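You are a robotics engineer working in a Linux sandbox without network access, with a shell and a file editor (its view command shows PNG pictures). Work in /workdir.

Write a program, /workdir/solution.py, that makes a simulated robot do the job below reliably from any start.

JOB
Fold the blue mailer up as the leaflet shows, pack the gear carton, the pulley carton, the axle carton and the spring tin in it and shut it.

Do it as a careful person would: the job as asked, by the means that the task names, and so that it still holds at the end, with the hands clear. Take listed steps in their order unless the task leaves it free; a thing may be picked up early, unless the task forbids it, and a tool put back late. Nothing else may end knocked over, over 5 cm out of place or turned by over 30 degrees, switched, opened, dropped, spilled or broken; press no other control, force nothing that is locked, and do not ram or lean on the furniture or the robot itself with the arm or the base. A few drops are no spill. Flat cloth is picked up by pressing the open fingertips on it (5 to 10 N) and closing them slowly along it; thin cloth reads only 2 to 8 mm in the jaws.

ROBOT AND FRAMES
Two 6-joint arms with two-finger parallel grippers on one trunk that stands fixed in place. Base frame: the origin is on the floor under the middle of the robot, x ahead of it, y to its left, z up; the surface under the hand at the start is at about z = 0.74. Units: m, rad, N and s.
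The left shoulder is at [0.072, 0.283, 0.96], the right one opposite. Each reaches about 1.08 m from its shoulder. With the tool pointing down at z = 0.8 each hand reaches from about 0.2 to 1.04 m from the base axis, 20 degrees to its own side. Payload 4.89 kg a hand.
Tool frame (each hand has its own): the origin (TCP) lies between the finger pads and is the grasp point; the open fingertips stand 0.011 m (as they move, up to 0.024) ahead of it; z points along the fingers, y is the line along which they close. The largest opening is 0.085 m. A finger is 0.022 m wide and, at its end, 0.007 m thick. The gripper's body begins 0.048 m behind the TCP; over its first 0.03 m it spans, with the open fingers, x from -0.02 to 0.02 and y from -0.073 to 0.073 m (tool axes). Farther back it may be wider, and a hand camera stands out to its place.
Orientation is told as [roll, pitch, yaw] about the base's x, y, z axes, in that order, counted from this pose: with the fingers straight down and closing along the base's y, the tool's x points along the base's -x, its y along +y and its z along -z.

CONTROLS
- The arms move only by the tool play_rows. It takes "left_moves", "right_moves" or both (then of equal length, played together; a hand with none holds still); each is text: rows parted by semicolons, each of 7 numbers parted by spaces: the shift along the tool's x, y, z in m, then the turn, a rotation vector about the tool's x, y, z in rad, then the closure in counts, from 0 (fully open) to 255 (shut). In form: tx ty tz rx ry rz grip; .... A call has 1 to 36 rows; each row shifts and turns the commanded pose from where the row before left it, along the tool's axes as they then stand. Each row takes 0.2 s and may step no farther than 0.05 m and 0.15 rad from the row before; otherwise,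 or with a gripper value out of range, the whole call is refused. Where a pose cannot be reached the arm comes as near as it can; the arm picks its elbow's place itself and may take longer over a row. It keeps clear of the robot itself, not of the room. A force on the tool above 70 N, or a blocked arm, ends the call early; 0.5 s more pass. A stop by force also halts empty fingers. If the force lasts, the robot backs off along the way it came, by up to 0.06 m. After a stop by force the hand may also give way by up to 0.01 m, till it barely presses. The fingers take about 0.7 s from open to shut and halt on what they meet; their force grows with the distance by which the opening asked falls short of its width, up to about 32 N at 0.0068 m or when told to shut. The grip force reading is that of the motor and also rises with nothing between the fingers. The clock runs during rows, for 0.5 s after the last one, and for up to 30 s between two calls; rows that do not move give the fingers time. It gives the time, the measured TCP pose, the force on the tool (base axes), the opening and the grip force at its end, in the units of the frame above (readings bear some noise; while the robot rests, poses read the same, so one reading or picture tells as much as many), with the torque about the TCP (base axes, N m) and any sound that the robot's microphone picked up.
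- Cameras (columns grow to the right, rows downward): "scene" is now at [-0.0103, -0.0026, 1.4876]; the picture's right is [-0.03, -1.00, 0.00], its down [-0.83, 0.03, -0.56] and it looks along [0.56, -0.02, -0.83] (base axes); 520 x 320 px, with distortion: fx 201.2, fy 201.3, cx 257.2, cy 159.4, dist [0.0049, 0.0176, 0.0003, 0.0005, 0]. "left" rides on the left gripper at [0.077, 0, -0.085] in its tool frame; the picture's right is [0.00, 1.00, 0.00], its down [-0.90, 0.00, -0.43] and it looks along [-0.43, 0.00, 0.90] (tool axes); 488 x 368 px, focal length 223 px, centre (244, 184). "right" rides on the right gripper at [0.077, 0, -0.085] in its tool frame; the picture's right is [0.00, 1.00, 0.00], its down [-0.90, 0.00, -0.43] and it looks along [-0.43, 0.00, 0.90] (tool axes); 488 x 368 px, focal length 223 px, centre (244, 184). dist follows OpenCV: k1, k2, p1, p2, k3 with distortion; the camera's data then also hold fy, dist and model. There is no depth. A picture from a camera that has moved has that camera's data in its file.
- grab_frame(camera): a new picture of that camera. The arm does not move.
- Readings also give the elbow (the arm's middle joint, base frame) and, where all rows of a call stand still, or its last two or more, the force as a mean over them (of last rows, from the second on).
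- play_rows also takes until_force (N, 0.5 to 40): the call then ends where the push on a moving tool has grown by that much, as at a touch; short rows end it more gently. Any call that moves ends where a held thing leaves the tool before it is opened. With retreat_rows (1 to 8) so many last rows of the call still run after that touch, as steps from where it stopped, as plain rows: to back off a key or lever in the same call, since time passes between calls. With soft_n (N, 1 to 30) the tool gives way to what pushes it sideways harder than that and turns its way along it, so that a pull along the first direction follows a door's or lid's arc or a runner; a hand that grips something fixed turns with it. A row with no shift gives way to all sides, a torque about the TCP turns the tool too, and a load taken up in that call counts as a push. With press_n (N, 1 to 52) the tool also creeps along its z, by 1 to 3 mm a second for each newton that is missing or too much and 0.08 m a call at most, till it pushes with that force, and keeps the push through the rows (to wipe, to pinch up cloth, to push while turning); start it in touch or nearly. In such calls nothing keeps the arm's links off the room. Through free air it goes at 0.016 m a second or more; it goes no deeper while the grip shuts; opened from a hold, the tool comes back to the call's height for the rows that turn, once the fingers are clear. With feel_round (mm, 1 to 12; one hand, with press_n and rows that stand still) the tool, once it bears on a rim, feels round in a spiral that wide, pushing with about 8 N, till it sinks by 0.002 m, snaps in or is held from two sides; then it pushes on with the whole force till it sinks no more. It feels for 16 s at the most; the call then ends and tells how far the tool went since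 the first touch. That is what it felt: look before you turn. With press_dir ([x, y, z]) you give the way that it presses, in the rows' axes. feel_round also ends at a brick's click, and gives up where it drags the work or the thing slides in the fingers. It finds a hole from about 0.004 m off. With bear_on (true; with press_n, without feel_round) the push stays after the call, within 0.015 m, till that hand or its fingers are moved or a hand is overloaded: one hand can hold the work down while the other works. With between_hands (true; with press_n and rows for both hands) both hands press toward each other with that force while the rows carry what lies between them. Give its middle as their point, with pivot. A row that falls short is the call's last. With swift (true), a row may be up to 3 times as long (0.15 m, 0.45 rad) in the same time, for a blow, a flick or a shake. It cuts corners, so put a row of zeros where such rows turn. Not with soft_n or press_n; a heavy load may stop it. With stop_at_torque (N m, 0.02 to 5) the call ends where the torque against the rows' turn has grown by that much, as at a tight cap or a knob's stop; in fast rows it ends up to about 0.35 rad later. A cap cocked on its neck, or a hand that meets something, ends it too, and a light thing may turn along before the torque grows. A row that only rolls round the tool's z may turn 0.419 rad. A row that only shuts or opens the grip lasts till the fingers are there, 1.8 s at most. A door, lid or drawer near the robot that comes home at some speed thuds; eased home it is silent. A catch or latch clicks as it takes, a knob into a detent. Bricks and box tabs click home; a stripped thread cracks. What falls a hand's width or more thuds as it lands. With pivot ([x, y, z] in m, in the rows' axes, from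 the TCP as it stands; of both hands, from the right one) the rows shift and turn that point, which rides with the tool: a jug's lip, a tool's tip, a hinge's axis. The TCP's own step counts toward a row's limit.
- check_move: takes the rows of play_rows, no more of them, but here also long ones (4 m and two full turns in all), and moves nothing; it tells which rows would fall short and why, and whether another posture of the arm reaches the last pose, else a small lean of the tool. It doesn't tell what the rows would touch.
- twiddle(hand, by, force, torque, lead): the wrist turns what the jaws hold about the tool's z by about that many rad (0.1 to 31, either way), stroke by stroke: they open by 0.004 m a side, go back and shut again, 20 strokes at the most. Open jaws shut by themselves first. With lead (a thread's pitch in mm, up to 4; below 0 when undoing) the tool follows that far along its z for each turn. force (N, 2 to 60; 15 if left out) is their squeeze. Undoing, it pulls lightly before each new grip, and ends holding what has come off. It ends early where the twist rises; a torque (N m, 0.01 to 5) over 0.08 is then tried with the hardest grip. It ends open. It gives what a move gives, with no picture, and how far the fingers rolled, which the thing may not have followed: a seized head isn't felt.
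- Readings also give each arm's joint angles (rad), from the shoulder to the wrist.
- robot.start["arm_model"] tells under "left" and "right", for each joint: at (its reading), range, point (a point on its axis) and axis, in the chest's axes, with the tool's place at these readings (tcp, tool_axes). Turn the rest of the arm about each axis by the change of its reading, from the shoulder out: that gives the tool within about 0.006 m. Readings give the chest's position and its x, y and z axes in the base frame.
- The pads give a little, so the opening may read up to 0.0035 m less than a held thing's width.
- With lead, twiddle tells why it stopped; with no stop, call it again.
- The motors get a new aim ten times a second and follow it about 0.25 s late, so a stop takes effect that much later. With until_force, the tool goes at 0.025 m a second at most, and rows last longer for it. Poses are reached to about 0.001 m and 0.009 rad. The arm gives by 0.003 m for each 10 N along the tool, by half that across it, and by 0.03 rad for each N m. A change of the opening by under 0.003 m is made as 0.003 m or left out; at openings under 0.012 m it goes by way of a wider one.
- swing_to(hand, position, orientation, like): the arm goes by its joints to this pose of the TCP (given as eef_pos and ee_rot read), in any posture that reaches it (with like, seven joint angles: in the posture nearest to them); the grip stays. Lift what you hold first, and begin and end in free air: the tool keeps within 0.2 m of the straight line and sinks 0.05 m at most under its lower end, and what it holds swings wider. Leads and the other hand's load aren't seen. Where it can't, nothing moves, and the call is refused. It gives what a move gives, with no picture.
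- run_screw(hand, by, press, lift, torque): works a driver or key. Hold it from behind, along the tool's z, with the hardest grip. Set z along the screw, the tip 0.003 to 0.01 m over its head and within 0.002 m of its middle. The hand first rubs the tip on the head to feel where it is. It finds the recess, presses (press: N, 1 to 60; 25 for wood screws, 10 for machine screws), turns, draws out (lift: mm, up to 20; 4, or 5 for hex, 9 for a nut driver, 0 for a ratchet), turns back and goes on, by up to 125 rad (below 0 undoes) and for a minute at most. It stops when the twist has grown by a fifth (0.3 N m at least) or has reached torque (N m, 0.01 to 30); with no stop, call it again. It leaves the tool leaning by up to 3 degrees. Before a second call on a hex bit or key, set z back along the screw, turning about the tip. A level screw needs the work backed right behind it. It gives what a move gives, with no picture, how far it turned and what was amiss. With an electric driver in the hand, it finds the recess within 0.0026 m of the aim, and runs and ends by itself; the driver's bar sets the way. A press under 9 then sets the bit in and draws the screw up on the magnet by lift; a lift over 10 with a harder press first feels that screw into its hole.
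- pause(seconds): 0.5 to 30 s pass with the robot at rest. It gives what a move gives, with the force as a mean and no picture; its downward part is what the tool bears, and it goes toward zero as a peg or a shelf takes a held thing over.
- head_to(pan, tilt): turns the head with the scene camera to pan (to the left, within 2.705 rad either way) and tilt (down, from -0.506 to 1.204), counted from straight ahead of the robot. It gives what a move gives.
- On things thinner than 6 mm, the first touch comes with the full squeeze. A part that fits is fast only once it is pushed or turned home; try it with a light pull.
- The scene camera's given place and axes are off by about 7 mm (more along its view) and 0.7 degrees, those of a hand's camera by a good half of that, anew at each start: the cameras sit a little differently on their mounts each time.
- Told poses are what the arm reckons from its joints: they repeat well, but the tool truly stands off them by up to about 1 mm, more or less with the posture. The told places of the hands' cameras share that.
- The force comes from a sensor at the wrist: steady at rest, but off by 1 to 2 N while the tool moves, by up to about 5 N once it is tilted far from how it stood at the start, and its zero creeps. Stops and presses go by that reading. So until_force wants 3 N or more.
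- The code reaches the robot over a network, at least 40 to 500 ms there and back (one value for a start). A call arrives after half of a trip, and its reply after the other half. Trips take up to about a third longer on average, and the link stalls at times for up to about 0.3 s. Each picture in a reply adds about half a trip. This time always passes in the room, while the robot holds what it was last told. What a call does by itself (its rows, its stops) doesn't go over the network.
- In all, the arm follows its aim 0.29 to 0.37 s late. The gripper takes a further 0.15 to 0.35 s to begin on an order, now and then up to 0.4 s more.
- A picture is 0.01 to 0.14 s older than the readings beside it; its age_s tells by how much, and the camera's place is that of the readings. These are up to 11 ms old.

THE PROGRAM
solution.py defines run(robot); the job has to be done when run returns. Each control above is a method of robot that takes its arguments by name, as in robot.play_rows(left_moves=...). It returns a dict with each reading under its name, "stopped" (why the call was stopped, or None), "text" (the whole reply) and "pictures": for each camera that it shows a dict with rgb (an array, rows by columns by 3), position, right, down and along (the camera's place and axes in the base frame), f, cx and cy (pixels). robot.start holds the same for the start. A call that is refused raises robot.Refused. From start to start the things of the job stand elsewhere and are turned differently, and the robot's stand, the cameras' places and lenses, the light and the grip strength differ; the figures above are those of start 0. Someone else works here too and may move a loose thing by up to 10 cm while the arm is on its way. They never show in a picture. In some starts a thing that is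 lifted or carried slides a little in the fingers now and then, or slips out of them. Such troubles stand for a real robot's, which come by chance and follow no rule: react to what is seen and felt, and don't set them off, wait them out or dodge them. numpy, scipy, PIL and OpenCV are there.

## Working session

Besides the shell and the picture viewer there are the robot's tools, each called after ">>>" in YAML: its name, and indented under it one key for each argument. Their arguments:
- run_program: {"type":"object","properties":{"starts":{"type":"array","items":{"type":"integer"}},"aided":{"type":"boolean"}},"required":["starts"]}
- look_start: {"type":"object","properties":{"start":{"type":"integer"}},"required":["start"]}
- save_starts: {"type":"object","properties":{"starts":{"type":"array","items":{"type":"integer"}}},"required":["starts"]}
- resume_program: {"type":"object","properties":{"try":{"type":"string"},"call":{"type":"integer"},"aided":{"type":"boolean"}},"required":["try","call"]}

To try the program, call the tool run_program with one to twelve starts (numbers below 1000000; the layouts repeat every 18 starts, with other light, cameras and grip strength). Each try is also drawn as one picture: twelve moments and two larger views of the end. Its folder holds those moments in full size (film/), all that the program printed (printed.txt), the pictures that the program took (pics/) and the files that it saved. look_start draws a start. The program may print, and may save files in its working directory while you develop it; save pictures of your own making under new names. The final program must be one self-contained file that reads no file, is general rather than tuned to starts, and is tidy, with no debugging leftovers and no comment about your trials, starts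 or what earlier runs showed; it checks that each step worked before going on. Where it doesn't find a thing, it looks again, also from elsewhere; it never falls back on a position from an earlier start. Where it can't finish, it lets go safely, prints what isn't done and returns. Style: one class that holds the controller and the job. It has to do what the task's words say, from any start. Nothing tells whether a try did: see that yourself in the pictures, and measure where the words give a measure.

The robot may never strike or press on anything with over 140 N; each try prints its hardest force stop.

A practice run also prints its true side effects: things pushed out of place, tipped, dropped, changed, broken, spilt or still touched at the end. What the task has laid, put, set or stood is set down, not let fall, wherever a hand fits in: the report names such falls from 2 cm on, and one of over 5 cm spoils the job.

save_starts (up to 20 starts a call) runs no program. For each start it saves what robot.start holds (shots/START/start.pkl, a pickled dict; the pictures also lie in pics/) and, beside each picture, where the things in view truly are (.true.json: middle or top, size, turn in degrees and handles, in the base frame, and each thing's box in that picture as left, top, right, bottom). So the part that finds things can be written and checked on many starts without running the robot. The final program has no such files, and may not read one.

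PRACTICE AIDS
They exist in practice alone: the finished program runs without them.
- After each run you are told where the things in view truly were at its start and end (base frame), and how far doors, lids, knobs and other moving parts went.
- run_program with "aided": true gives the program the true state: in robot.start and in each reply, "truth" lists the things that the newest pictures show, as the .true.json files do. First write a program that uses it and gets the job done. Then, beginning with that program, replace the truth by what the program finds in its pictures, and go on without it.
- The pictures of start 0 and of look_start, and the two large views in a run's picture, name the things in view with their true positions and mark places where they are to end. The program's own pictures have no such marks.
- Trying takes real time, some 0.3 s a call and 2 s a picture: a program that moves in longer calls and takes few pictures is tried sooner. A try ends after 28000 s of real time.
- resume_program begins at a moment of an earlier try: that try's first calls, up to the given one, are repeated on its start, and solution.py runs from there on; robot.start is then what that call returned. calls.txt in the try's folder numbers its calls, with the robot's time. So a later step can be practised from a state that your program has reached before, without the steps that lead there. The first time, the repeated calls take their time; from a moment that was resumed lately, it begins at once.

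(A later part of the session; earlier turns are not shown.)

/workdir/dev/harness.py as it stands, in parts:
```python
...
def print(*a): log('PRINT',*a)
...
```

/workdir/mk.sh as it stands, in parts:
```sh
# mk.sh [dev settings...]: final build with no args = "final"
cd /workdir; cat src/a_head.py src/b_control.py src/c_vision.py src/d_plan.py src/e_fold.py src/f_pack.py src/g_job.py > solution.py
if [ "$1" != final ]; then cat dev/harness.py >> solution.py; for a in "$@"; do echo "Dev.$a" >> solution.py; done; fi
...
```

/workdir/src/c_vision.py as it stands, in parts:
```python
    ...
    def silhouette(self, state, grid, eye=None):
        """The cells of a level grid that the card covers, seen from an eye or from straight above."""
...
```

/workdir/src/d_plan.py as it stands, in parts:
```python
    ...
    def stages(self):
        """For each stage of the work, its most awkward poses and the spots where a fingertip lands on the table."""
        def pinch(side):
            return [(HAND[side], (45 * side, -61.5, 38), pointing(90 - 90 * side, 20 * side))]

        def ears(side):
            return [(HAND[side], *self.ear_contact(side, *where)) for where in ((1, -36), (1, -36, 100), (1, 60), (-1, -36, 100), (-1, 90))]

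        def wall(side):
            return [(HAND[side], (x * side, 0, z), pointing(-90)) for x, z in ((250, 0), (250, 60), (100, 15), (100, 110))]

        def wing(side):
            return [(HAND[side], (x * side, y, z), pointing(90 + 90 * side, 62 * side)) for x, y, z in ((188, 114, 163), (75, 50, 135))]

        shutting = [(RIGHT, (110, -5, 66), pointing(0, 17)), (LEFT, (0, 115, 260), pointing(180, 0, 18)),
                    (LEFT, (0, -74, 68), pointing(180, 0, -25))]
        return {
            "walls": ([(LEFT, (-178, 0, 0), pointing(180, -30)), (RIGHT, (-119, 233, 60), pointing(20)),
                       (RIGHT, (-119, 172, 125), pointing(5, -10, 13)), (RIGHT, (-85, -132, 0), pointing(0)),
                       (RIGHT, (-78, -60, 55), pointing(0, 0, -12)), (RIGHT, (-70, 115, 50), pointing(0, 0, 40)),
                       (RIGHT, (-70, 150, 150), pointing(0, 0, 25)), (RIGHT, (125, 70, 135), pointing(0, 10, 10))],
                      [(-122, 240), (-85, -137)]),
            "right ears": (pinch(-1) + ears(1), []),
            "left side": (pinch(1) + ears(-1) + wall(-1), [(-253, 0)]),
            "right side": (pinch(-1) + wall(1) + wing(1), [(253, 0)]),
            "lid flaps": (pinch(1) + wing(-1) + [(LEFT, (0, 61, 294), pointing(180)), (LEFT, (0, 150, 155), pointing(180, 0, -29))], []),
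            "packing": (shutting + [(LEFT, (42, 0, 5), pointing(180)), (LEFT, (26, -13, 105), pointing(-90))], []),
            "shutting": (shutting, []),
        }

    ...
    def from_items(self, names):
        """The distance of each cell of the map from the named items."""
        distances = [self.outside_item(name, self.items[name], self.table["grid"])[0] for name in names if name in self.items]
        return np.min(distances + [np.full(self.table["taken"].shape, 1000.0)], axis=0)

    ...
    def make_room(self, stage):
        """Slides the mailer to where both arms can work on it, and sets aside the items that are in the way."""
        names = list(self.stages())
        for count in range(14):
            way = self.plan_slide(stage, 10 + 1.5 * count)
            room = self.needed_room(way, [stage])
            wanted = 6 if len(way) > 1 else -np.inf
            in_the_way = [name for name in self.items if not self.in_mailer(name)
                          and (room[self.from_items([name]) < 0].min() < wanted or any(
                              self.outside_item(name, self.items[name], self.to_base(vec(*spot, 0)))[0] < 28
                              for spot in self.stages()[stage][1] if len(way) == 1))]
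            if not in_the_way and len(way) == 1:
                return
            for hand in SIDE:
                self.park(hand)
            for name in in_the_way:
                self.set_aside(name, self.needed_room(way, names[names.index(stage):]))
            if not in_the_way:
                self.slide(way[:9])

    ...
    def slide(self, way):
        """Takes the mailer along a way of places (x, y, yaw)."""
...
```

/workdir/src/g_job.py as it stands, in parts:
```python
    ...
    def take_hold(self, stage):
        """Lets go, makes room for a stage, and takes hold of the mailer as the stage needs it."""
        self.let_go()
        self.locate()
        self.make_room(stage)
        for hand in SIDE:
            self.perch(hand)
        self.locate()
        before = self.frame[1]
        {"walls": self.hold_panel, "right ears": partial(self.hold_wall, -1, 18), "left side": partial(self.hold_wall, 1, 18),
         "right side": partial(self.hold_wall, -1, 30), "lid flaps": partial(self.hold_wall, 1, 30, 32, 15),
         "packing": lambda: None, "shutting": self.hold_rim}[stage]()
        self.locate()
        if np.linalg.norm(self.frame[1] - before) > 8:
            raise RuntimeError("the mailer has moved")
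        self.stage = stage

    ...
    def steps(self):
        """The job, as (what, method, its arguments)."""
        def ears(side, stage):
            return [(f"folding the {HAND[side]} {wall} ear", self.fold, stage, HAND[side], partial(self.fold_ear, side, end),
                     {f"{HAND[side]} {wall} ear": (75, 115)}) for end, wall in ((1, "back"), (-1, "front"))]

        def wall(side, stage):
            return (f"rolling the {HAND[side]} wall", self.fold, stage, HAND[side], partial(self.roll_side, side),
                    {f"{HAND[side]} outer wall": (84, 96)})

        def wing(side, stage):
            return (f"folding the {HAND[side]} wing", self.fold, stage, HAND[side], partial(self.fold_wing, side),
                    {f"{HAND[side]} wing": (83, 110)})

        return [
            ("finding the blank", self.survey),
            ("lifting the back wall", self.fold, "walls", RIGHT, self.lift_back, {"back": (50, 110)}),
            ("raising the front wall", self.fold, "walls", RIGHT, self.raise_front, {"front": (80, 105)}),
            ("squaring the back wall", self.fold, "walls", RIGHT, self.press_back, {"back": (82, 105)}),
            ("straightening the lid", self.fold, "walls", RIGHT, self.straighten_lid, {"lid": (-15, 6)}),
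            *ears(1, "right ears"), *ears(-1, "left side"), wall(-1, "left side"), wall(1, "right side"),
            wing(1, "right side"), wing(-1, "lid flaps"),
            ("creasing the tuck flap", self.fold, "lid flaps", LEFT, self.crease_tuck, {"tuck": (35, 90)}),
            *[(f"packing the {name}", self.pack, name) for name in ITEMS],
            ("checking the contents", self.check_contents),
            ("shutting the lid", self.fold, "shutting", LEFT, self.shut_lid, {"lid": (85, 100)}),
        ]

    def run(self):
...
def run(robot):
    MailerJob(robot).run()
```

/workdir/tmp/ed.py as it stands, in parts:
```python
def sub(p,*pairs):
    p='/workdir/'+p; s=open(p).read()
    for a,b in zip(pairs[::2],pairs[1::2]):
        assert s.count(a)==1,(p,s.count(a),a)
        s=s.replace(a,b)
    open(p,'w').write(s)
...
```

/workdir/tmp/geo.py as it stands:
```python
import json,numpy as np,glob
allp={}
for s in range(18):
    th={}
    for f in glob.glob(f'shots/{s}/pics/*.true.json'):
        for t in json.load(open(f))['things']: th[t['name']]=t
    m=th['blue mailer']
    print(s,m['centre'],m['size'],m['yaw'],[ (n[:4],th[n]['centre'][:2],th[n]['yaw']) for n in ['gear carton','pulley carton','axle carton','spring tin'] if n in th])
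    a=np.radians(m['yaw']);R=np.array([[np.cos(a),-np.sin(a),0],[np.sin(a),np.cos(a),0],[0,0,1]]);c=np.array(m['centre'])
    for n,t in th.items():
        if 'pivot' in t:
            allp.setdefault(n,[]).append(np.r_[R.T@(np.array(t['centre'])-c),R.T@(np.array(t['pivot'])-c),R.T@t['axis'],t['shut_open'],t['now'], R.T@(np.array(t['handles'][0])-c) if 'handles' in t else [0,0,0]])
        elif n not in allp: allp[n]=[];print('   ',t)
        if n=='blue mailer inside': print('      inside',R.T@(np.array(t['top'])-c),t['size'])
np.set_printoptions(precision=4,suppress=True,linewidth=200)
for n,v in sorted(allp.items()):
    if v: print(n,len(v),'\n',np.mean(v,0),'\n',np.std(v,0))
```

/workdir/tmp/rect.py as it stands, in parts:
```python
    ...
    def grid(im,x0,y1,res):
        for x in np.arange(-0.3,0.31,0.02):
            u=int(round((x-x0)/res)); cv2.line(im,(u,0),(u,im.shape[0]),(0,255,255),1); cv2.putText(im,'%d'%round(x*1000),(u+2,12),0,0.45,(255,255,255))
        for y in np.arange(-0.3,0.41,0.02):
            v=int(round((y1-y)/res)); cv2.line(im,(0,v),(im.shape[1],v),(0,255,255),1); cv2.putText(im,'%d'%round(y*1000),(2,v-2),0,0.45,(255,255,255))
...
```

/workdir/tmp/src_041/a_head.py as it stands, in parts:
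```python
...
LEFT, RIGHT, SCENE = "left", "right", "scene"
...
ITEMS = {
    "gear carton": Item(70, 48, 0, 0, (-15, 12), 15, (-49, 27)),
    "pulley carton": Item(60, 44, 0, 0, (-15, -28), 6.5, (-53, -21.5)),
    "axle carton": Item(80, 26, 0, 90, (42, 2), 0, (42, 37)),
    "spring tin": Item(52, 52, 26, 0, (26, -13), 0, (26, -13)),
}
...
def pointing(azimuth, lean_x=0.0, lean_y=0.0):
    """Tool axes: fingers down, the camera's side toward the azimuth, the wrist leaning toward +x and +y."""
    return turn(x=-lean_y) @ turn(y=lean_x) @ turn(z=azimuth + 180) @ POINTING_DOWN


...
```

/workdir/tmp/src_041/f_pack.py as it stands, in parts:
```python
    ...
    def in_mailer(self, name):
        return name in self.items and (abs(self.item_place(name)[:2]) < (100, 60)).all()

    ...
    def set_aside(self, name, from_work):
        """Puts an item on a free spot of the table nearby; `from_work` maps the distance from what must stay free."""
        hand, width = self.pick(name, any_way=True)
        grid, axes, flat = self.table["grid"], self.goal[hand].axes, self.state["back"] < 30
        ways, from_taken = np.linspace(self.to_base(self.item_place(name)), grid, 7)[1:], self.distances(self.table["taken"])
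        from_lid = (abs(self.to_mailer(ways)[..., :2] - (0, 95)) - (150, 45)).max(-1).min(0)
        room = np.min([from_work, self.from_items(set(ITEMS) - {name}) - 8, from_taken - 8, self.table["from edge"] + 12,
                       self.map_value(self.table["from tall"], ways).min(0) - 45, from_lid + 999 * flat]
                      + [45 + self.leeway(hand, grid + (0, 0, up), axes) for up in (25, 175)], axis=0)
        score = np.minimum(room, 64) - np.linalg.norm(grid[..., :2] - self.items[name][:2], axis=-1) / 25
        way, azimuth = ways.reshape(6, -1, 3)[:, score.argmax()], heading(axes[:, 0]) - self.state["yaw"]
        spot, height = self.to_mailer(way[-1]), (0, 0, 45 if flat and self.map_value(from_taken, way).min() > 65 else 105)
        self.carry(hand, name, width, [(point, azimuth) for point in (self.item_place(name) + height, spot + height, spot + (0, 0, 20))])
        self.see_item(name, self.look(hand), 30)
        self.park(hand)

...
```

```bash
cd /workdir; cat src/c_vision.py
```

```text
    # ---------------------------------------------------------------- pictures

    def model_card(self):
        """Each panel as a convex slab (its planes, and which of them are blue), and points along the borders of its faces."""
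        self.slabs, points, tangents, owners = [], [], [], []
        for index, (name, (*_, outline)) in enumerate(PANELS.items()):
            corners = [(x, y, z) for x, y in outline for z in (0, CARD)]
            planes = np.unique(ConvexHull(corners).equations.round(6), axis=0)
            blue = abs(planes[:, 2]) > 0.9
            for _, point, axis, _ in (PANELS[other] for other in CREASES if name in (other, PANELS[other][0])):
                blue |= (abs(planes[:, :2] @ point + planes[:, 3]) < 0.1) & (abs(planes[:, :2] @ axis) < 1e-3)
            self.slabs.append((planes, blue))
            for a, b in zip(corners, corners[2:] + corners[:2]):
                edge = np.subtract(b, a)
                count = int(np.linalg.norm(edge) / 9)
                points += [a + edge * (i + 0.5) / count for i in range(count)]
                tangents += [unit(edge)] * count
                owners += [index] * count
        self.border = np.array(points), np.array(tangents), np.array(owners)

    def own_body(self):
        """Balls (x, y, z, radius) that cover both arms."""
        balls = []
        for hand in SIDE:
            (tcp, axes), width = self.measured(hand), self.opening(hand)
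            tip, elbow = self.tip_length(width), 1000 * vec(*self.reply[hand + "_elbow"])
            links = [((0, 0, tip - 85), (0, 0, -150), 44), ((0, 0, -150), (0, 0, -242), 55), ((40, 0, -100), (85, 0, -100), 35)]
            for s in (-1, 1):
                knuckle = (0, s * (width / 2 + 9), tip - 40)
                links += [((0, s * (width / 2 + 3), tip - 6), knuckle, 14), (knuckle, (0, s * (width / 4 + 48), tip - 85), 21)]
            links = [(tcp + axes @ a, tcp + axes @ b, radius) for a, b, radius in links]
            links += [(tcp - 242 * axes[:, 2], elbow, 100), (elbow, self.shoulder(hand), 90)]
            balls += [(*centre, radius) for a, b, radius in links for centre in np.linspace(a, b, 8)]
        return np.array(balls)

    def view_of(self, camera, picture):
        """A picture freed of distortion, with its camera and the pixels that the arms leave clear."""
        rgb = np.ascontiguousarray(picture["rgb"])
        lens = np.array([[picture["f"], 0, picture["cx"]], [0, picture.get("fy", picture["f"]), picture["cy"]], [0, 0, 1]])
        if picture.get("dist") is not None:
            rgb = cv2.undistort(rgb, lens, vec(*picture["dist"]))
        rgb = rgb.astype(np.float32)
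        view = {"camera": camera, "rgb": rgb, "lens": lens, "warmth": rgb[..., 0] - 0.4 * rgb[..., 2], "blue": self.blueness(rgb),
                "position": 1000 * vec(*picture["position"]),
                "axes": np.array([picture["right"], picture["down"], picture["along"]]).T}
        rows, columns = rgb.shape[:2]
        origin, rays = self.rays(view, np.dstack(np.meshgrid(np.arange(1.5, columns, 4), np.arange(1.5, rows, 4))))
        balls = self.own_body()
        distance = np.linalg.norm(balls[:, :3] - origin, axis=1)
        balls, distance = balls[distance > balls[:, 3] + 5], distance[distance > balls[:, 3] + 5]
        clear = (rays @ (balls[:, :3] - origin).T < np.sqrt(distance ** 2 - balls[:, 3] ** 2)).all(-1)
        view["clear"] = cv2.resize(clear.astype(np.float32), (columns, rows))
        return view

    def look(self, *cameras):
        return [self.view_of(camera, self.note(self.robot.grab_frame(camera=camera))["pictures"][camera]) for camera in cameras]

    def eye(self, view, state=None):
        """The camera's place and axes, corrected for how it sits on its mount."""
        error = vec(*[(state or self.state)[view["camera"], i] for i in range(6)])
        return view["position"] + view["axes"] @ error[:3], view["axes"] @ turn(*error[3:])

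    def project(self, view, points, state=None):
        origin, axes = self.eye(view, state)
        seen = (points - origin) @ axes @ view["lens"].T
        return np.where(seen[..., 2:] > 20, seen[..., :2] / np.maximum(seen[..., 2:], 20), -1000)

    def rays(self, view, pixels, state=None):
        origin, axes = self.eye(view, state)
        back = axes @ np.linalg.inv(view["lens"])
        return origin, unit(pixels @ back[:, :2].T + back[:, 2])

    @staticmethod
    def sample(image, pixels):
        return cv2.remap(image, pixels.astype(np.float32), None, cv2.INTER_LINEAR)

    def from_above(self, view, image, grid):
        """What the image shows at the points of a grid, and where that is in clear sight."""
        pixels = self.project(view, grid)
        return self.sample(image, pixels), self.sample(view["clear"], pixels) > 0.99

    @staticmethod
    def level_grid(centre, half, cell, height):
        """A square of points at one height; its rows run along y and its columns along x."""
        steps = np.arange(-half, half + cell / 2, cell)
        x, y = np.meshgrid(centre[0] + steps, centre[1] + steps)
        return np.dstack([x, y, np.full_like(x, height)])

    @staticmethod
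    def blueness(rgb):
        """From +1 for the card's blue to -1 for any other colour."""
        red, green, blue = cv2.split(rgb)
        return np.clip(np.minimum((blue - red) / (blue + red + 20) - 0.1, (blue - green) / (blue + green + 20) - 0.02) * 16, -1, 1)

    # ---------------------------------------------------------------- seeing the mailer

    @staticmethod
    def panel_frames(state):
        """Where each panel is: rotations and shifts from the flat blank to the base frame."""
        frames = {"floor": (turn(z=state["yaw"]), vec(state["x"], state["y"], state["z"]))}
        for name in CREASES:
            parent, point, axis, _ = PANELS[name]
            fold, point = turn(*(vec(*axis) * state[name])), vec(*point, CARD / 2)
            axes, origin = frames[parent]
            frames[name] = axes @ fold, origin + axes @ (point - fold @ point)
        return [np.array(part) for part in zip(*frames.values())]

    def panel_corners(self, state):
        return [np.array([(x, y, CARD / 2) for x, y in outline]) @ axes.T + shift
                for (*_, outline), axes, shift in zip(PANELS.values(), *self.panel_frames(state))]

    def cast(self, view, pixels, state):
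        """For each pixel: how far off the card is there, and whether it is blue (its cut edges are brown)."""
        origin, rays = self.rays(view, pixels.reshape(-1, 2), state)
        rays = rays.astype(np.float32).T
        depth, face = np.full(rays.shape[1], np.inf), np.zeros(rays.shape[1], bool)
        for (planes, blue), axes, shift in zip(self.slabs, *self.panel_frames(state)):
            normals = planes[:, :3] @ axes.T
            slope = normals.astype(np.float32) @ rays + 1e-9
            reach = (normals @ (shift - origin) - planes[:, 3]).astype(np.float32)[:, None] / slope
            entries = np.where(slope < 0, reach, 0)
            entry = entries.max(0)
            hit = (entry < np.where(slope > 0, reach, np.inf).min(0)) & (entry < depth)
            depth[hit], face[hit] = entry[hit], blue[entries[:, hit].argmax(0)]
        return depth.reshape(pixels.shape[:-1]), face.reshape(pixels.shape[:-1])

    def border_points(self, state, chosen=slice(None), ahead=0.0):
        points, tangents, owners = (part[chosen] for part in self.border)
        axes, shifts = self.panel_frames(state)
        return np.einsum("nij,nj->ni", axes[owners], points + ahead * tangents) + shifts[owners]

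    def match_borders(self, view, state, search):
        """Slides the model's pattern across each visible border; gives points, normals, found pixels and weights."""
        points = self.border_points(state)
        pixels = self.project(view, points, state)
        normals = unit(self.project(view, self.border_points(state, ahead=1.0), state) - pixels)[:, ::-1] * (1, -1)

        def across(chosen, half):
            return pixels[chosen, None] + np.arange(-half, half + 0.1, 0.5)[:, None] * normals[chosen, None]

        chosen = np.flatnonzero(self.sample(view["clear"], across(slice(None), 5)).min(1) > 0.99)
        depth, face = self.cast(view, across(chosen, 0.25), state)
        in_front = depth.min(1) > np.linalg.norm(points[chosen] - self.eye(view, state)[0], axis=1) - 6
        chosen = chosen[in_front & (face[:, 0] != face[:, 1])]
        if len(chosen) == 0:
            return chosen, np.zeros((0, 2)), np.zeros((0, 2)), np.zeros(0)
        pattern = ndimage.gaussian_filter1d(1.0 - self.cast(view, across(chosen, 4.25), state)[1], 1.8, axis=1, mode="nearest")
        pattern -= pattern.mean(1, keepdims=True)
        seen = self.sample(view["warmth"], across(chosen, 4.25 + search))
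        seen = np.lib.stride_tricks.sliding_window_view(seen, pattern.shape[1], axis=1)
        seen = seen - seen.mean(2, keepdims=True)
        overlap = np.einsum("nsk,nk->ns", seen, unit(pattern))
        likeness = overlap / np.sqrt((seen ** 2).sum(2) + 150)
        offsets = np.arange(-search, search + 0.1, 0.5)
        best = (likeness - 0.1 * (offsets / search) ** 2)[:, 1:-1].argmax(1) + 1
        before, peak, after = (likeness[np.arange(len(best)), best + i] for i in (-1, 0, 1))
        offset = offsets[best] + np.clip(0.25 * (after - before) / np.maximum(2 * peak - before - after, 1e-4), -0.5, 0.5)
        weight = np.clip((peak - 0.6) / 0.3, 0, 1) * np.minimum(np.linalg.norm(pattern, axis=1) / 1.8, 1) ** 2
        return chosen, normals[chosen], pixels[chosen] + offset[:, None] * normals[chosen], weight

    def fit(self, views, state, spreads, searches):
        """Moves the named unknowns, each expected within its spread, till the model lies on the pictures.

        Gives the new state, the share of the borders that agree, and a score for comparing it with other fits.
        """
        names, spread = list(spreads), vec(*spreads.values())
        state, prior = dict(state), vec(*[state[name] for name in names])
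        for search in searches:
            matches = [self.match_borders(view, state, search) for view in views]
            weight = np.concatenate([match[3] for match in matches])

            def misses(trial):
                points = self.border_points(trial)
                return np.concatenate([((self.project(view, points[chosen], trial) - found) * normals).sum(1)
                                       for view, (chosen, normals, found, _) in zip(views, matches)])

            miss, now = misses(state), vec(*[state[name] for name in names])
            slopes = np.array([misses({**state, name: state[name] + 0.01}) - miss for name in names]).T / 0.01
            step = np.zeros(len(names))
            for scale in np.geomspace(search, 0.2 + search / 10, 8):
                trust = 0.5 * weight / (1 + ((miss + slopes @ step) / scale) ** 2) ** 2
                stiffness = slopes.T * trust @ slopes + np.diag(spread ** -2)
                step = np.linalg.solve(stiffness, (prior - now) / spread ** 2 - slopes.T @ (trust * miss))
            state.update(zip(names, now + step))
        agreed = (weight / (1 + ((miss + slopes @ step) / 1.2) ** 2)).sum()
        return Fit(state, agreed / (len(weight) + 10), agreed - 0.15 * len(weight) + sum(self.blue_area(view, state) for view in views) / 160)

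    def blue_area(self, view, state):
        """The area of the model that the picture shows blue, less what it does not; far pictures count less."""
        covered = np.zeros(view["clear"].shape, np.uint8)
        for corners in self.panel_corners(state):
            pixels = self.project(view, corners, state)
            if (pixels > -1000).all():
                cv2.fillConvexPoly(covered, np.int32(pixels * 16), 1, shift=4)
        distance = np.linalg.norm(view["position"] - self.frame[1])
        return (covered * view["clear"] * view["blue"]).sum() * distance * min(distance, 350) / view["lens"][0, 0] ** 2

    def card_point(self, name, x, y):
        """Where a point of the flat blank is now, in the mailer frame."""
        axes, shift = (part[list(PANELS).index(name)] for part in self.panel_frames(self.state))
        return self.to_mailer(axes @ (x, y, CARD / 2) + shift)

    def silhouette(self, state, grid, eye=None):
        """The cells of a level grid that the card covers, seen from an eye or from straight above."""
        covered, cell = np.zeros(grid.shape[:2], np.uint8), grid[0, 1, 0] - grid[0, 0, 0]
        for corners in self.panel_corners(state):
            if eye is not None:
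                corners = eye + (corners - eye) * (grid[0, 0, 2] - eye[2]) / (corners[:, 2:] - eye[2])
            cv2.fillConvexPoly(covered, np.int32((corners - grid[0, 0])[:, :2] / cell * 16), 1, shift=4)
        return covered > 0

    def search_mailer(self, views, state, yaws):
        """Searches the whole table for the mailer, folded as in a state; gives its place and how well it matches."""
        grid = self.level_grid((500, 0), 1000, 6, self.state["z"] + CARD)
        window = self.level_grid((state["x"], state["y"]), 396, 6, self.state["z"] + CARD)
        blue, seen = np.array([self.from_above(view, view["blue"], grid) for view in views]).swapaxes(0, 1)
        blue = (blue * seen).sum(0) / np.maximum(seen.sum(0), 1)
        found = []
        for yaw in yaws:
            shape = self.silhouette({**state, "yaw": yaw}, window, self.eye(views[0])[0])
            pattern = 3.0 * shape - 2.0 * ndimage.binary_dilation(shape, iterations=5)
            score = cv2.filter2D(blue, -1, pattern / abs(pattern).sum(), borderType=cv2.BORDER_CONSTANT)
            found.append((score.max(), *grid.reshape(-1, 3)[score.argmax(), :2], yaw))
        return dict(zip(("x", "y", "yaw"), max(found)[1:])), max(found)[0]

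    def locate(self):
        """Measures the mailer's place and folds anew, if need be from elsewhere; gives the pictures."""
        for _ in range(2):
            free = [hand for hand in SIDE if hand not in self.holds]
            for hand in free:
                self.settle(hand)
            views = self.look(SCENE, LEFT, RIGHT)
            if self.track(views):
                return views
            for hand in free:
                self.park(hand)
        raise RuntimeError("the mailer was lost from sight")

    def track(self, views):
        """Fits the model, allowing for a step that fell short of what was expected and for a mailer that was moved."""
        spreads = {"x": 8, "y": 8, "yaw": 3, **{name: 8 if name in self.expected else 2.5 for name in CREASES}}
        guesses = [{**self.state, **{name: value + short * (self.state[name] - value) for name, value in self.expected.items()}}
                   for short in np.linspace(0, 1, 7 if self.expected else 1)]
        fits = [self.fit(views, guess, spreads, (8, 5, 3, 2)) for guess in guesses]
        best = max(fits, key=lambda fit: fit.score + 3 * (fit is fits[0]))
        if best.share < 0.4:
            places = [{}, self.search_mailer(views[:1], best.state, best.state["yaw"] + np.arange(-60, 61, 4))[0]]
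            fits = [self.fit(views, {**best.state, **place}, spreads, (20, 14, 9, 6, 3, 2)) for place in places]
            best = max([best, *fits], key=lambda fit: fit.score + 5 * (fit is best))
        if best.share < 0.22:
            return False
        packed = {name: self.item_place(name) for name in self.items if self.in_mailer(name)}
        turned, self.state, self.expected = best.state["yaw"] - self.state["yaw"], best.state, {}
        for name, place in packed.items():
            self.items[name] = vec(*self.to_base(place)[:2], self.items[name][2] + turned)
        return True

    def survey(self):
        """Finds the blank, learns how the cameras sit from views all round it, and maps the table."""
        views = [self.view_of(camera, self.robot.start["pictures"][camera]) for camera in (SCENE, LEFT, RIGHT)]
        place, match = self.search_mailer(views, self.state, range(-180, 180, 4))
        for pan in (0.0, -0.7, 0.7):
            if match > 0.55:
                break
            for hand, side in SIDE.items():
                self.move(hand, self.overhead(hand, vec(380, -330 * side * (1 + abs(pan)), 0), 320))
            self.note(self.robot.head_to(pan=pan, tilt=0.95))
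            place, match = self.search_mailer(self.look(SCENE, LEFT, RIGHT), self.state, range(-180, 180, 4))
        if match <= 0.55:
            raise RuntimeError("the blank was not found")
        self.state.update(place)
        centre = self.to_base(vec(0, 60, 0))
        sight = centre - views[0]["position"]
        self.note(self.robot.head_to(pan=float(np.arctan2(sight[1], sight[0])),
                                     tilt=float(min(np.arctan2(-sight[2], np.hypot(*sight[:2])), 1.15))))
        for hand in SIDE:
            self.park(hand)
        views = self.look(SCENE, LEFT, RIGHT)
        for hand, side in SIDE.items():
            beside = centre + 130 * turn(z=-90 * side) @ unit(centre * (1, 1, 0))
            for target, height, swing in ((centre, 300, 0), (centre, 300, -80), (beside, 110, -80), (beside, 110, 80)):
                pose = self.overhead(hand, target, height, swing * side)
                if np.linalg.norm(pose.tcp[:2] - centre[:2]) > 190:
                    pose = self.overhead(hand, target, 300, swing * side)
                self.move(hand, pose._replace(tcp=vec(*pose.tcp[:2], max(pose.tcp[2], self.goal[hand].tcp[2] - 100))), pose, step=48)
                views += self.look(hand)
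            self.park(hand)
        self.calibrate(views, 20)
        hand = self.nearer_hand(self.frame[1])
        axes = pointing(heading(self.shoulder(hand) - self.frame[1]) - self.state["yaw"])
        self.move(hand, self.in_reach(hand, self.pose((0, 0, 300), axes)), self.pose((0, 0, 25), axes))
        self.state["z"] += self.touch_down(hand, 45) - CARD + 0.4
        self.park(hand)
        self.calibrate(views, 0.3)
        self.map_table(views)
        self.find_items(views)

    def nearer_hand(self, point):
        return min(SIDE, key=lambda hand: abs(np.linalg.norm((point - self.shoulder(hand))[:2]) - 540))

    def calibrate(self, views, height_spread):
        place = {"x": 20, "y": 20, "yaw": 4}
        mounts = {(camera, i): 5 if i < 3 else 0.6 for camera in (LEFT, RIGHT, SCENE) for i in range(6)}
        state = self.fit(views, {**self.state, **dict.fromkeys(mounts, 0.0)}, place, (16, 8)).state
        self.state, share, _ = self.fit(views, state, {**place, "z": height_spread, **mounts}, (12, 6, 3, 2))
        if share < 0.4:
            raise RuntimeError("the pictures do not agree on where the blank is")

    # ---------------------------------------------------------------- seeing the table and the items

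    def map_table(self, views):
        """Maps where the table top is, and where something stands on it."""
        grid = self.level_grid(self.frame[1], 750, CELL, self.state["z"])
        from_card = ndimage.distance_transform_edt(~self.silhouette(self.state, grid)) * CELL
        ring = (from_card > 8) & (from_card < 40)
        seen = [self.from_above(view, view["rgb"], grid) for view in views]
        for camera in (LEFT, RIGHT, SCENE):
            self.table_colour[camera] = np.median(np.vstack(
                [rgb[clear & ring] for view, (rgb, clear) in zip(views, seen) if view["camera"] == camera] + [[170, 160, 130]]), axis=0)
        votes, total = np.zeros((2, *ring.shape))
        for view, (_, clear) in zip(views, seen):
            light = np.log((cv2.GaussianBlur(view["rgb"], (0, 0), 0.7) + 12) / (self.table_colour[view["camera"]] + 12)).astype(np.float32)
            rough = cv2.morphologyEx(light, cv2.MORPH_GRADIENT, np.ones((3, 3), np.uint8)).max(-1)
            red, green, blue = cv2.split(light)
            bare = (abs(red - green) < 0.06) & (abs(green - blue) < 0.075) & (green > -1.1) & (rough < 0.12)
            sight = grid - view["position"]
            weight = clear * (sight[..., 2] / (sight ** 2).sum(-1)) ** 2
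            votes += weight * self.from_above(view, bare.astype(np.float32), grid)[0]
            total += weight
        free = ((votes > 0.5 * total) | (from_card < 8)) & (np.linalg.norm(grid - self.frame[1], axis=-1) < 600)
        parts = ndimage.label(ndimage.binary_opening(free, iterations=2))[0]
        top = np.zeros(free.shape, np.uint8)
        bare_cells = np.argwhere((parts == parts[parts.shape[0] // 2, parts.shape[1] // 2]) & (from_card > 8))
        cv2.fillConvexPoly(top, cv2.convexHull(np.int32(bare_cells[:, ::-1])), 1)
        taken = ndimage.binary_erosion(top, iterations=3) & ~free
        parts = ndimage.label(taken)[0]
        taken &= np.bincount(parts.ravel())[parts] > 5
        self.table = {"grid": grid, "taken": taken, "from edge": self.distances(top == 0), "from tall": self.distances(self.tall(grid, taken))}

    def tall(self, grid, taken):
        """What hides a large patch of the table counts as tall, like the leaflet; so does the wall behind it."""
        parts = ndimage.label(ndimage.binary_opening(ndimage.binary_closing(taken, iterations=2), iterations=5))[0]
        tall = (parts > 0) & (np.bincount(parts.ravel())[parts] > 850)
        if not tall.any():
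            return tall
        offsets = grid - self.frame[1]
        distance = np.linalg.norm(offsets, axis=-1)
        foot = offsets[tall & (distance < distance[tall].min() + 12)].mean(0)
        return tall | ((offsets - foot) @ unit(foot) > 100)

    @staticmethod
    def distances(cells):
        return ndimage.distance_transform_edt(~cells) * CELL if cells.any() else np.full(cells.shape, 1000.0)

    def map_value(self, layer, points):
        """What a layer of the table's map holds at points of the base frame."""
        cells = np.clip(np.rint((points[..., :2] - self.table["grid"][0, 0, :2]) / CELL).astype(int), 0, len(layer) - 1)
        return layer[cells[..., 1], cells[..., 0]]

    @staticmethod
    def outside_item(name, place, points):
        """How far points lie outside an item whose place is (x, y, yaw); and their offsets along and across it."""
        item = ITEMS[name]
        offsets = (points[..., :2] - place[:2]) @ turn(z=place[2])[:2, :2]
        beyond = abs(offsets) - (item.length / 2, item.width / 2) + item.rounding
        return np.linalg.norm(np.maximum(beyond, 0), axis=-1) + np.minimum(beyond.max(-1), 0) - item.rounding, offsets

    def item_colour(self, name, view):
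        """About 1 on the item's top and 0 on the table; white print and glare count where they border on its colour."""
        red, green, blue = cv2.split((cv2.GaussianBlur(view["rgb"], (0, 0), 0.6) / self.table_colour[view["camera"]]).astype(np.float32))
        if name == "pulley carton":
            colour = np.log(np.maximum(np.minimum(1.25 * np.minimum(red, green), blue), 0.4)) / 0.5
            if not self.in_mailer(name):
                colour[(colour < -0.1) & (np.ptp([red, green, blue], axis=0) > 0.13)] = -0.1
            return cv2.morphologyEx(colour, cv2.MORPH_CLOSE, np.ones((5, 5), np.uint8))
        colour = {"gear carton": np.minimum((red - 0.93 * green) / 0.16, (blue - 1.08 * green) / 0.27),
                  "axle carton": (green - red - 0.55 * abs(blue - green)) / 0.27,
                  "spring tin": (red - np.maximum(green, blue)) / 0.54}[name]
        pale = (blue > 1.12) & (blue > 1.08 * green) & (red > 0.75 * green)
        seeds = ndimage.binary_opening(colour > 0.6)
        glare = ndimage.binary_propagation(seeds, mask=pale | (colour > 0.4)) & pale
        return cv2.morphologyEx(np.clip(np.maximum(colour, 1.2 * glare - 0.2), -0.2, 1.2).astype(np.float32), cv2.MORPH_CLOSE, np.ones((3, 3), np.uint8))

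    def match_item(self, name, views, centre, half, cell, yaws, height=ITEM_HEIGHT):
        """The place (x, y, yaw) within a square where the item's top stands out best on all four sides, and by how much."""
        item, reach = ITEMS[name], np.ceil(48 / cell + 3) * cell
        grid = self.level_grid(centre, half + reach, cell, self.state["z"] + height - 2)
        colour, total = np.zeros((2, *grid.shape[:2]), np.float32)
        for view in views:
            seen, clear = self.from_above(view, self.item_colour(name, view), grid)
            weight = clear * (300 / np.linalg.norm(grid - view["position"], axis=-1)) ** 3
            colour += weight * seen
            total += weight
        colour /= total + 1e-6
        allowed = (abs(grid[..., :2] - centre[:2]).max(-1) <= half) & (total > 0)
        allowed &= (self.map_value(self.table["from edge"], grid) > 0) & (self.map_value(self.table["from tall"], grid) > 15)
        allowed &= self.map_value(self.from_items(set(ITEMS) - {name}), grid) > 0
        window, found = self.level_grid((0, 0), reach, cell, 0), []
        for yaw in yaws[:1] if item.rounding else yaws:
            outside, offsets = self.outside_item(name, vec(0, 0, yaw), window)
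            inside = np.clip(0.5 - outside / cell, 0, 1) * (0.2 + np.exp(np.minimum(outside, 0) / 4))
            rim = np.clip(0.5 + outside / cell, 0, 1) * np.clip(3 - outside / cell, 0, 1)
            x, y = np.moveaxis(offsets / (item.length, item.width), -1, 0)
            means = [cv2.filter2D(colour, -1, part / part.sum())
                     for part in [inside] + [rim * sector for sector in (x > abs(y), -x > abs(y), y > abs(x), -y > abs(x))]]
            around = np.mean(means[1:], axis=0)
            if cell > 1:
                around = 0.3 * around + 0.7 * np.max(means[1:], axis=0)
            score = np.where(allowed, means[0] - around, -1)
            found.append((score.max(), *grid.reshape(-1, 3)[score.argmax(), :2], yaw))
        return vec(*max(found)[1:]), max(found)[0]

    def spot_item(self, name, views, centre, half, height=ITEM_HEIGHT):
        """The item's place if the views show it within `half` of the centre, else None."""
        place, score = self.match_item(name, views, centre, half, 3, range(0, 180, 10), height)
        if score < (0.38 if half > 150 else 0.28):
            return None
        return self.match_item(name, views, place, 8, 1, place[2] + np.arange(-16, 17, 2), height)[0]

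    def find_items(self, views):
        """Searches the table for the items, and takes them off the map of what must not be touched."""
        grid = self.table["grid"]
        for name in sorted(ITEMS, key="pulley carton".__eq__):
            place = self.spot_item(name, views, grid[len(grid) // 2, len(grid) // 2], 560)
            if place is not None:
                self.items[name] = place
                self.table["taken"] &= self.outside_item(name, place, grid)[0] > 27
```

```bash
cd /workdir; cat tmp/m1.py; cat > tmp/dm.py <<'E'
exec(open('/workdir/tmp/mock.py').read().split("if __name__")[0])
n=int(sys.argv[1])
class M(Mock):
    k=0
    def set_aside(s,nm,r):
        a=s.items[nm].copy()
        def draw():
            T=s.table; im=np.zeros(T['taken'].shape+(3,),np.uint8); im[T['from edge']>0]=(120,120,120); im[r<6]//=2; im[T['taken']]=(0,0,200); im[T['from tall']==0]=(0,120,255)
            im[s.silhouette(s.state,T['grid'])]=(255,80,0)
            for q,c in zip(ITEMS,((200,0,200),(200,255,255),(200,200,0),(0,0,255))):
                if q in s.items: im[s.from_items([q])<0]=c
            im=im.transpose(1,0,2)[::-1,::-1]
            return cv2.resize(im[50:250,50:250],None,fx=2,fy=2,interpolation=0)
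        i0=draw(); super().set_aside(nm,r); IM.append(i0); print(nm,a.round(),s.items[nm].round())
        if len(IM)>=6: raise KeyboardInterrupt
    def plan_slide(s,*a):
        w=super().plan_slide(*a); print('plan',w[0].round(),w[-1].round(),len(w)); return w
IM=[]
J=M(n,False)
try: J.run()
except KeyboardInterrupt: pass
while len(IM)%3: IM.append(IM[0]*0)
cv2.imwrite('tmp/a.png',np.vstack([np.hstack(IM[i:i+3]) for i in range(0,len(IM),3)]))
E
python3 tmp/dm.py 23
```

```text
exec(open('/workdir/tmp/v2.py').read().replace("__name__=='__main__'","0"))
def bare(J,v,grid,ring):
    rgb=cv2.GaussianBlur(v['rgb'],(0,0),0.7); L=np.log(rgb+12)
    feat=np.dstack([L[...,0]-L[...,1],L[...,1]-L[...,2],L[...,1]])
    k=np.ones((3,3),np.uint8); rough=(cv2.dilate(L,k)-cv2.erode(L,k)).max(-1)
    f,ok=J.from_above(v,np.dstack([feat,rough]),grid)
    if (ok&ring).sum()<60: return None
    ref=np.median(f[ok&ring],0)
    good=(abs(f[...,0]-ref[0])<0.06)&(abs(f[...,1]-ref[1])<0.075)&(f[...,2]>ref[2]-1.1)&(f[...,3]<0.12)
    return good,ok
outs=[]
for s in range(18,30):
    fs,T=survey(s); J=Job(); J.state=p=pickle.load(open(f'tmp/cal{s}.pkl','rb')); cell=5
    grid=J.level_grid((550,-150),550,cell,740)
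    loc=(grid-vec(p['x'],p['y'],740))@turn(z=p['yaw']); blank=np.zeros(grid.shape[:2],np.uint8)
    for *_,o in PANELS.values():
        c=(np.array(o)@turn(z=p['yaw'])[:2,:2].T+(p['x'],p['y'])-grid[0,0,:2])/cell; cv2.fillConvexPoly(blank,np.int32(c*16),1,shift=4)
    dist=ndimage.distance_transform_edt(1-blank)*cell; ring=(dist>8)&(dist<40)
    yes=0;tot=0;col=0;cw=0
    for f in fs:
        v=fake(J,f); r=bare(J,v,grid,ring)
        if r is None: continue
        d=grid-v['position']; w=r[1]*(400/np.linalg.norm(d,axis=-1))**2*(-unit(d)[...,2])**2
        yes=yes+w*r[0]; tot=tot+w; col=col+(w**3)[...,None]*J.from_above(v,v['rgb'],grid)[0]; cw=cw+w**3
    share=yes/(tot+1e-9); im=np.uint8(np.dstack([share,share,share])*255); im[tot==0]=(0,0,90); im[blank>0]=(200,100,0)
    c=np.uint8(col/(cw[...,None]+1e-20))[...,::-1]
    outs.append(np.vstack([a.transpose(1,0,2)[::-1,::-1] for a in (c,im)]))
o=np.vstack([np.hstack(outs[i:i+6]) for i in (0,6)]); cv2.imwrite('tmp/a.png',cv2.resize(o,None,fx=1.45,fy=1.45,interpolation=cv2.INTER_CUBIC))
plan [ 713. -101.  -53.] [ 543.   -1. -128.] 23
gear carton [568. 169. 114.] [678. 294. 114.]
pulley carton [464.   2. 100.] [368.  39. 100.]
axle carton [632. 222. 148.] [593. 244. 148.]
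spring tin [524.  97. -16.] [738. 349.  64.]
plan [ 713. -101.  -53.] [ 543.   -1. -128.] 18
pulley carton [368.  39. 100.] [368.  39. 100.]
plan [ 713. -101.  -53.] [ 543.   -1. -128.] 18
pulley carton [368.  39. 100.] [368.  39. 100.]
   lifting the back wall aside-g166 aside-p102 aside-a44 aside-s330 aside-p0 aside-p0 [set_jaws:260 l gear -7] [set_jaws:260 l pull -7] [set_jaws:260 l axle -6] [set_jaws:260 l spri -6]
```

View /workdir/tmp/a.png

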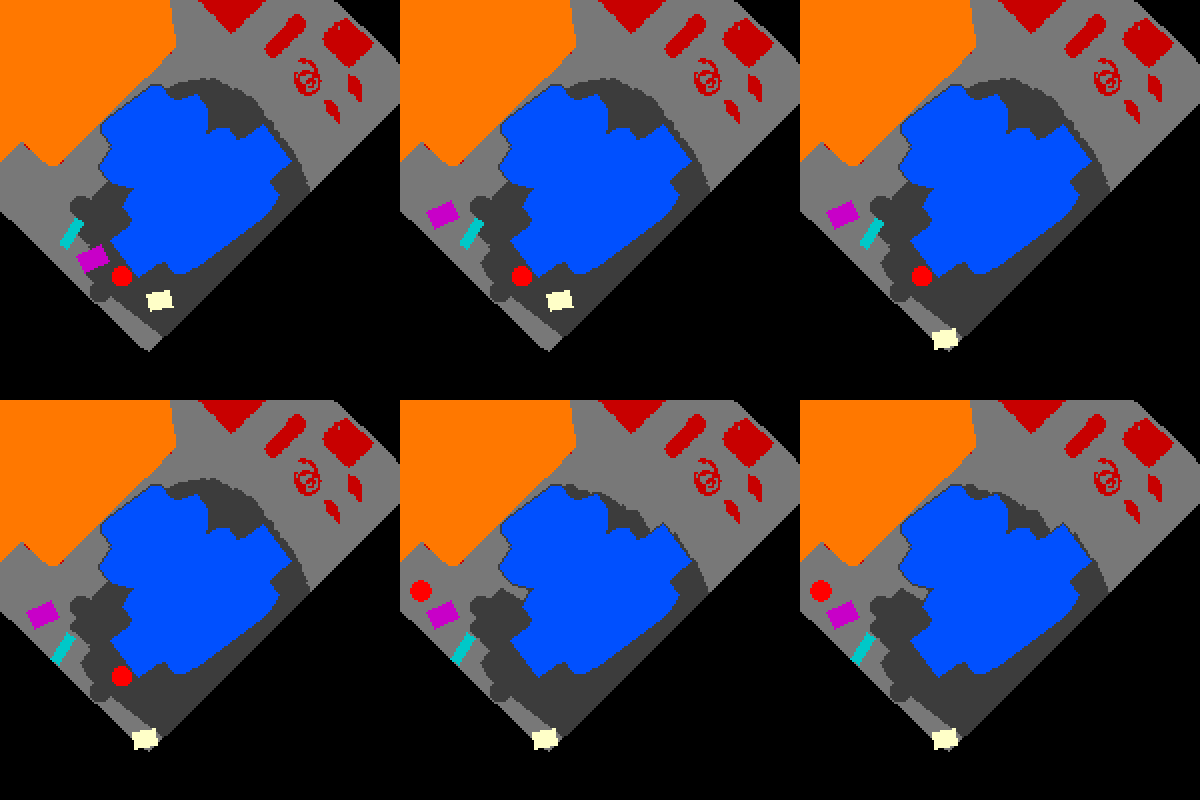

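```bash
cd /workdir; cat tmp/ed.py; cat > tmp/e1.py <<'E'
exec(open('tmp/ed.py').read())
sub('src/d_plan.py','''        return {
            "walls": ([(LEFT, (-178, 0, 0), pointing(180, -30)), (RIGHT, (-119, 233, 60), pointing(20)),
                       (RIGHT, (-119, 172, 125), pointing(5, -10, 13)), (RIGHT, (-85, -132, 0), pointing(0)),
                       (RIGHT, (-78, -60, 55), pointing(0, 0, -12)), (RIGHT, (-70, 115, 50), pointing(0, 0, 40)),
                       (RIGHT, (-70, 150, 150), pointing(0, 0, 25)), (RIGHT, (125, 70, 135), pointing(0, 10, 10))],
                      [(-122, 240), (-85, -137)]),
''','''        panel = (LEFT, (-178, 0, 0), pointing(180, -30))
        return {
            "back wall": ([panel, (RIGHT, (-119, 233, 60), pointing(20)), (RIGHT, (-119, 172, 125), pointing(5, -10, 13))], [(-122, 240)]),
            "front wall": ([panel, (RIGHT, (-85, -132, 0), pointing(0)), (RIGHT, (-78, -60, 55), pointing(0, 0, -12))], [(-85, -137)]),
            "lid": ([panel, (RIGHT, (-70, 115, 50), pointing(0, 0, 40)), (RIGHT, (-70, 150, 150), pointing(0, 0, 25)),
                     (RIGHT, (125, 70, 135), pointing(0, 10, 10))], []),
''')
sub('src/g_job.py','''"walls": self.hold_panel, ''','''"back wall": self.hold_panel, "front wall": self.hold_panel, "lid": self.hold_panel,
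         ''','''"walls", RIGHT, self.lift_back''','''"back wall", RIGHT, self.lift_back''','''"walls", RIGHT, self.raise_front''','''"front wall", RIGHT, self.raise_front''','''"walls", RIGHT, self.press_back''','''"lid", RIGHT, self.press_back''','''"walls", RIGHT, self.straighten_lid''','''"lid", RIGHT, self.straighten_lid''')
E
python3 tmp/e1.py; time sh tmp/mk.sh "19 21 23 24 32 35" "29 30 31 22 18 27" 2>&1 | cut -c1-220 | tail -80
```

```text
def sub(p,*pairs):
    p='/workdir/'+p; s=open(p).read()
    for a,b in zip(pairs[::2],pairs[1::2]):
        assert s.count(a)==1,(p,s.count(a),a)
        s=s.replace(a,b)
    open(p,'w').write(s)
def between(p,start,end,new):
    p='/workdir/'+p; s=open(p).read(); assert s.count(start)==1,(start,s.count(start)); i=s.index(start); j=s.index(end,i) if end else len(s)
    open(p,'w').write(s[:i]+new+s[j:])
built
start 19
   finding the blank [survey:619 l leeway -8]
   lifting the back wall aside-s46  
   raising the front wall slide8(439,-462,-117) at(-230,130),(120,-10)
   folding the right back ear slide3(429,-452,-102)
   folding the left wing aside-a114 aside-s110 slide8(429,-372,-102) slide8(439,-292,-97) slide8(519,-212,-57)  
   packing the axle carton aside-a82 
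start 21
   lifting the back wall aside-g39 slide8(609,-158,-17) at(50,120),(-150,-100)   [perch:334 l hands 10] 
   raising the front wall slide8(569,-158,-57) at(-180,120),(100,-140)
start 23
   lifting the back wall aside-p362 aside-s63 slide8(633,-111,-57) at(-230,-60),(150,-90) slide2(613,-111,-52) at(-200,-40),(180,0)   
   raising the front wall aside-g180 aside-s99 slide5(603,-61,-62) at(-240,60),(140,-20)  
   squaring the back wall slide5(573,-111,-42)
   rolling the right wall slide4(593,-81,-62)
start 24
   raising the front wall slide4(578,-92,-57) at(-200,60),(160,-90)
   squaring the back wall slide4(558,-132,-57)
start 32
   raising the front wall aside-s140 slide8(429,-121,-76) at(-200,70),(180,110) 
start 35
   squaring the back wall aside-g36 aside-g40 slide8(562,-174,-55) 
start 29
   raising the front wall slide5(601,-52,-64) at(-210,80),(130,-90)
   squaring the back wall slide7(571,-112,-44)
   folding the left back ear aside-g56 
   rolling the right wall slide3(591,-83,-59)
start 30
   raising the front wall aside-a113 aside-p36 slide7(564,-148,-60) at(-270,60),(110,-10)  
start 31
   lifting the back wall aside-a112 aside-p45 aside-p45 slide8(517,-183,15) at(140,150),(-140,130) slide8(517,-183,-24) at(140,150),(-60,-70) slide6(487,-153,-54) at(60,190),(110,-80)    
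start 22
   raising the front wall slide6(443,-144,-83) at(-190,150),(170,10)
start 18
   lifting the back wall slide4(591,-103,-60) at(-160,-70),(190,70) 
   squaring the back wall slide3(561,-133,-55)
   folding the left back ear aside-g31 aside-a43  
start 27
   raising the front wall slide2(590,-115,-59) at(-210,0),(170,40)
   squaring the back wall slide3(560,-135,-54)
real	1m43.688s
user	3m9.437s
sys	0m0.821s
```

```bash
cd /workdir; cat > tmp/e1.py <<'E'
exec(open('tmp/ed.py').read())
sub('src/f_pack.py','''room = np.min([from_work, self.from_items''','''room = np.min([self.from_items''',
'''        score = np.minimum(room, 64) - np.linalg.norm(grid[..., :2] - self.items[name][:2], axis=-1) / 25
''','''        score = (np.minimum(np.minimum(room, from_work), 64) + 3 * np.minimum(room - 45, 0)
                 - np.linalg.norm(grid[..., :2] - self.items[name][:2], axis=-1) / 25)
''')
sub('src/d_plan.py','''        names = list(self.stages())
        for count''','''        names, moved = list(self.stages()), []
        for count''','''if not self.in_mailer(name)
                          and (room''','''if not self.in_mailer(name) and moved.count(name) < 2
                          and (room''','''            if not in_the_way:
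                self.slide(way[:9])''','''            moved += in_the_way
            if not in_the_way:
                self.slide(way[:9])''')
E
python3 tmp/e1.py; time sh tmp/mk.sh "20 25 23 26 28" "33 31 19 21" 2>&1 | cut -c1-220 | tail -80; sh mk.sh
```

```text
built
start 20
   raising the front wall aside-g31 slide7(463,-149,-87) at(-210,70),(170,80) 
start 25
   packing the gear carton slide4(440,-157,-91) 
start 23
   lifting the back wall aside-p362 aside-s63 slide8(633,-111,-57) at(-230,-60),(150,-90) slide2(613,-111,-52) at(-200,-40),(180,0)   
   raising the front wall aside-g180 aside-s94 aside-s304 slide5(603,-61,-62) at(-240,60),(140,-20)  
   squaring the back wall aside-a312 slide8(533,18,-97) slide2(523,38,-107) 
   rolling the right wall slide4(562,77,-87)
start 26
   lifting the back wall slide8(350,-197,-77) at(-80,-130),(-50,150) 
   raising the front wall slide8(430,-177,-87) at(-190,130),(180,50)
   packing the gear carton slide2(440,-157,-87) 
start 28
   squaring the back wall slide2(566,-147,-57)
start 33
   lifting the back wall aside-a104 aside-p41 slide8(368,-111,-93) at(-230,-150),(-160,120) [pick:1346 l taken 0] [pick:1347 l taken 0]   [carry:1359 l taken 0]  [drag_flat:931 r wrists 124] 
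   folding the right back ear slide7(438,-131,-83)
   folding the left back ear [fold_ear:1123 l taken 0]
start 31
   lifting the back wall aside-a112 aside-p45 aside-p45 slide8(517,-183,15) at(140,150),(-140,130) slide8(517,-183,-24) at(140,150),(-60,-70) slide6(487,-153,-54) at(60,190),(110,-80)    
start 19
   finding the blank [survey:619 l leeway -8]
   lifting the back wall aside-s46  
   raising the front wall slide8(439,-462,-117) at(-230,130),(120,-10)
   folding the right back ear slide3(429,-452,-102)
   folding the left wing aside-a114 aside-s110 slide8(429,-372,-102) slide8(439,-292,-97) slide8(519,-212,-57)  
   packing the axle carton aside-a82 
start 21
   lifting the back wall aside-g39 slide8(609,-158,-17) at(50,120),(-150,-100)   [perch:334 l hands 10] 
   raising the front wall slide8(569,-158,-57) at(-180,120),(100,-140)
built
real	1m28.253s
user	2m36.418s
sys	0m0.598s
```

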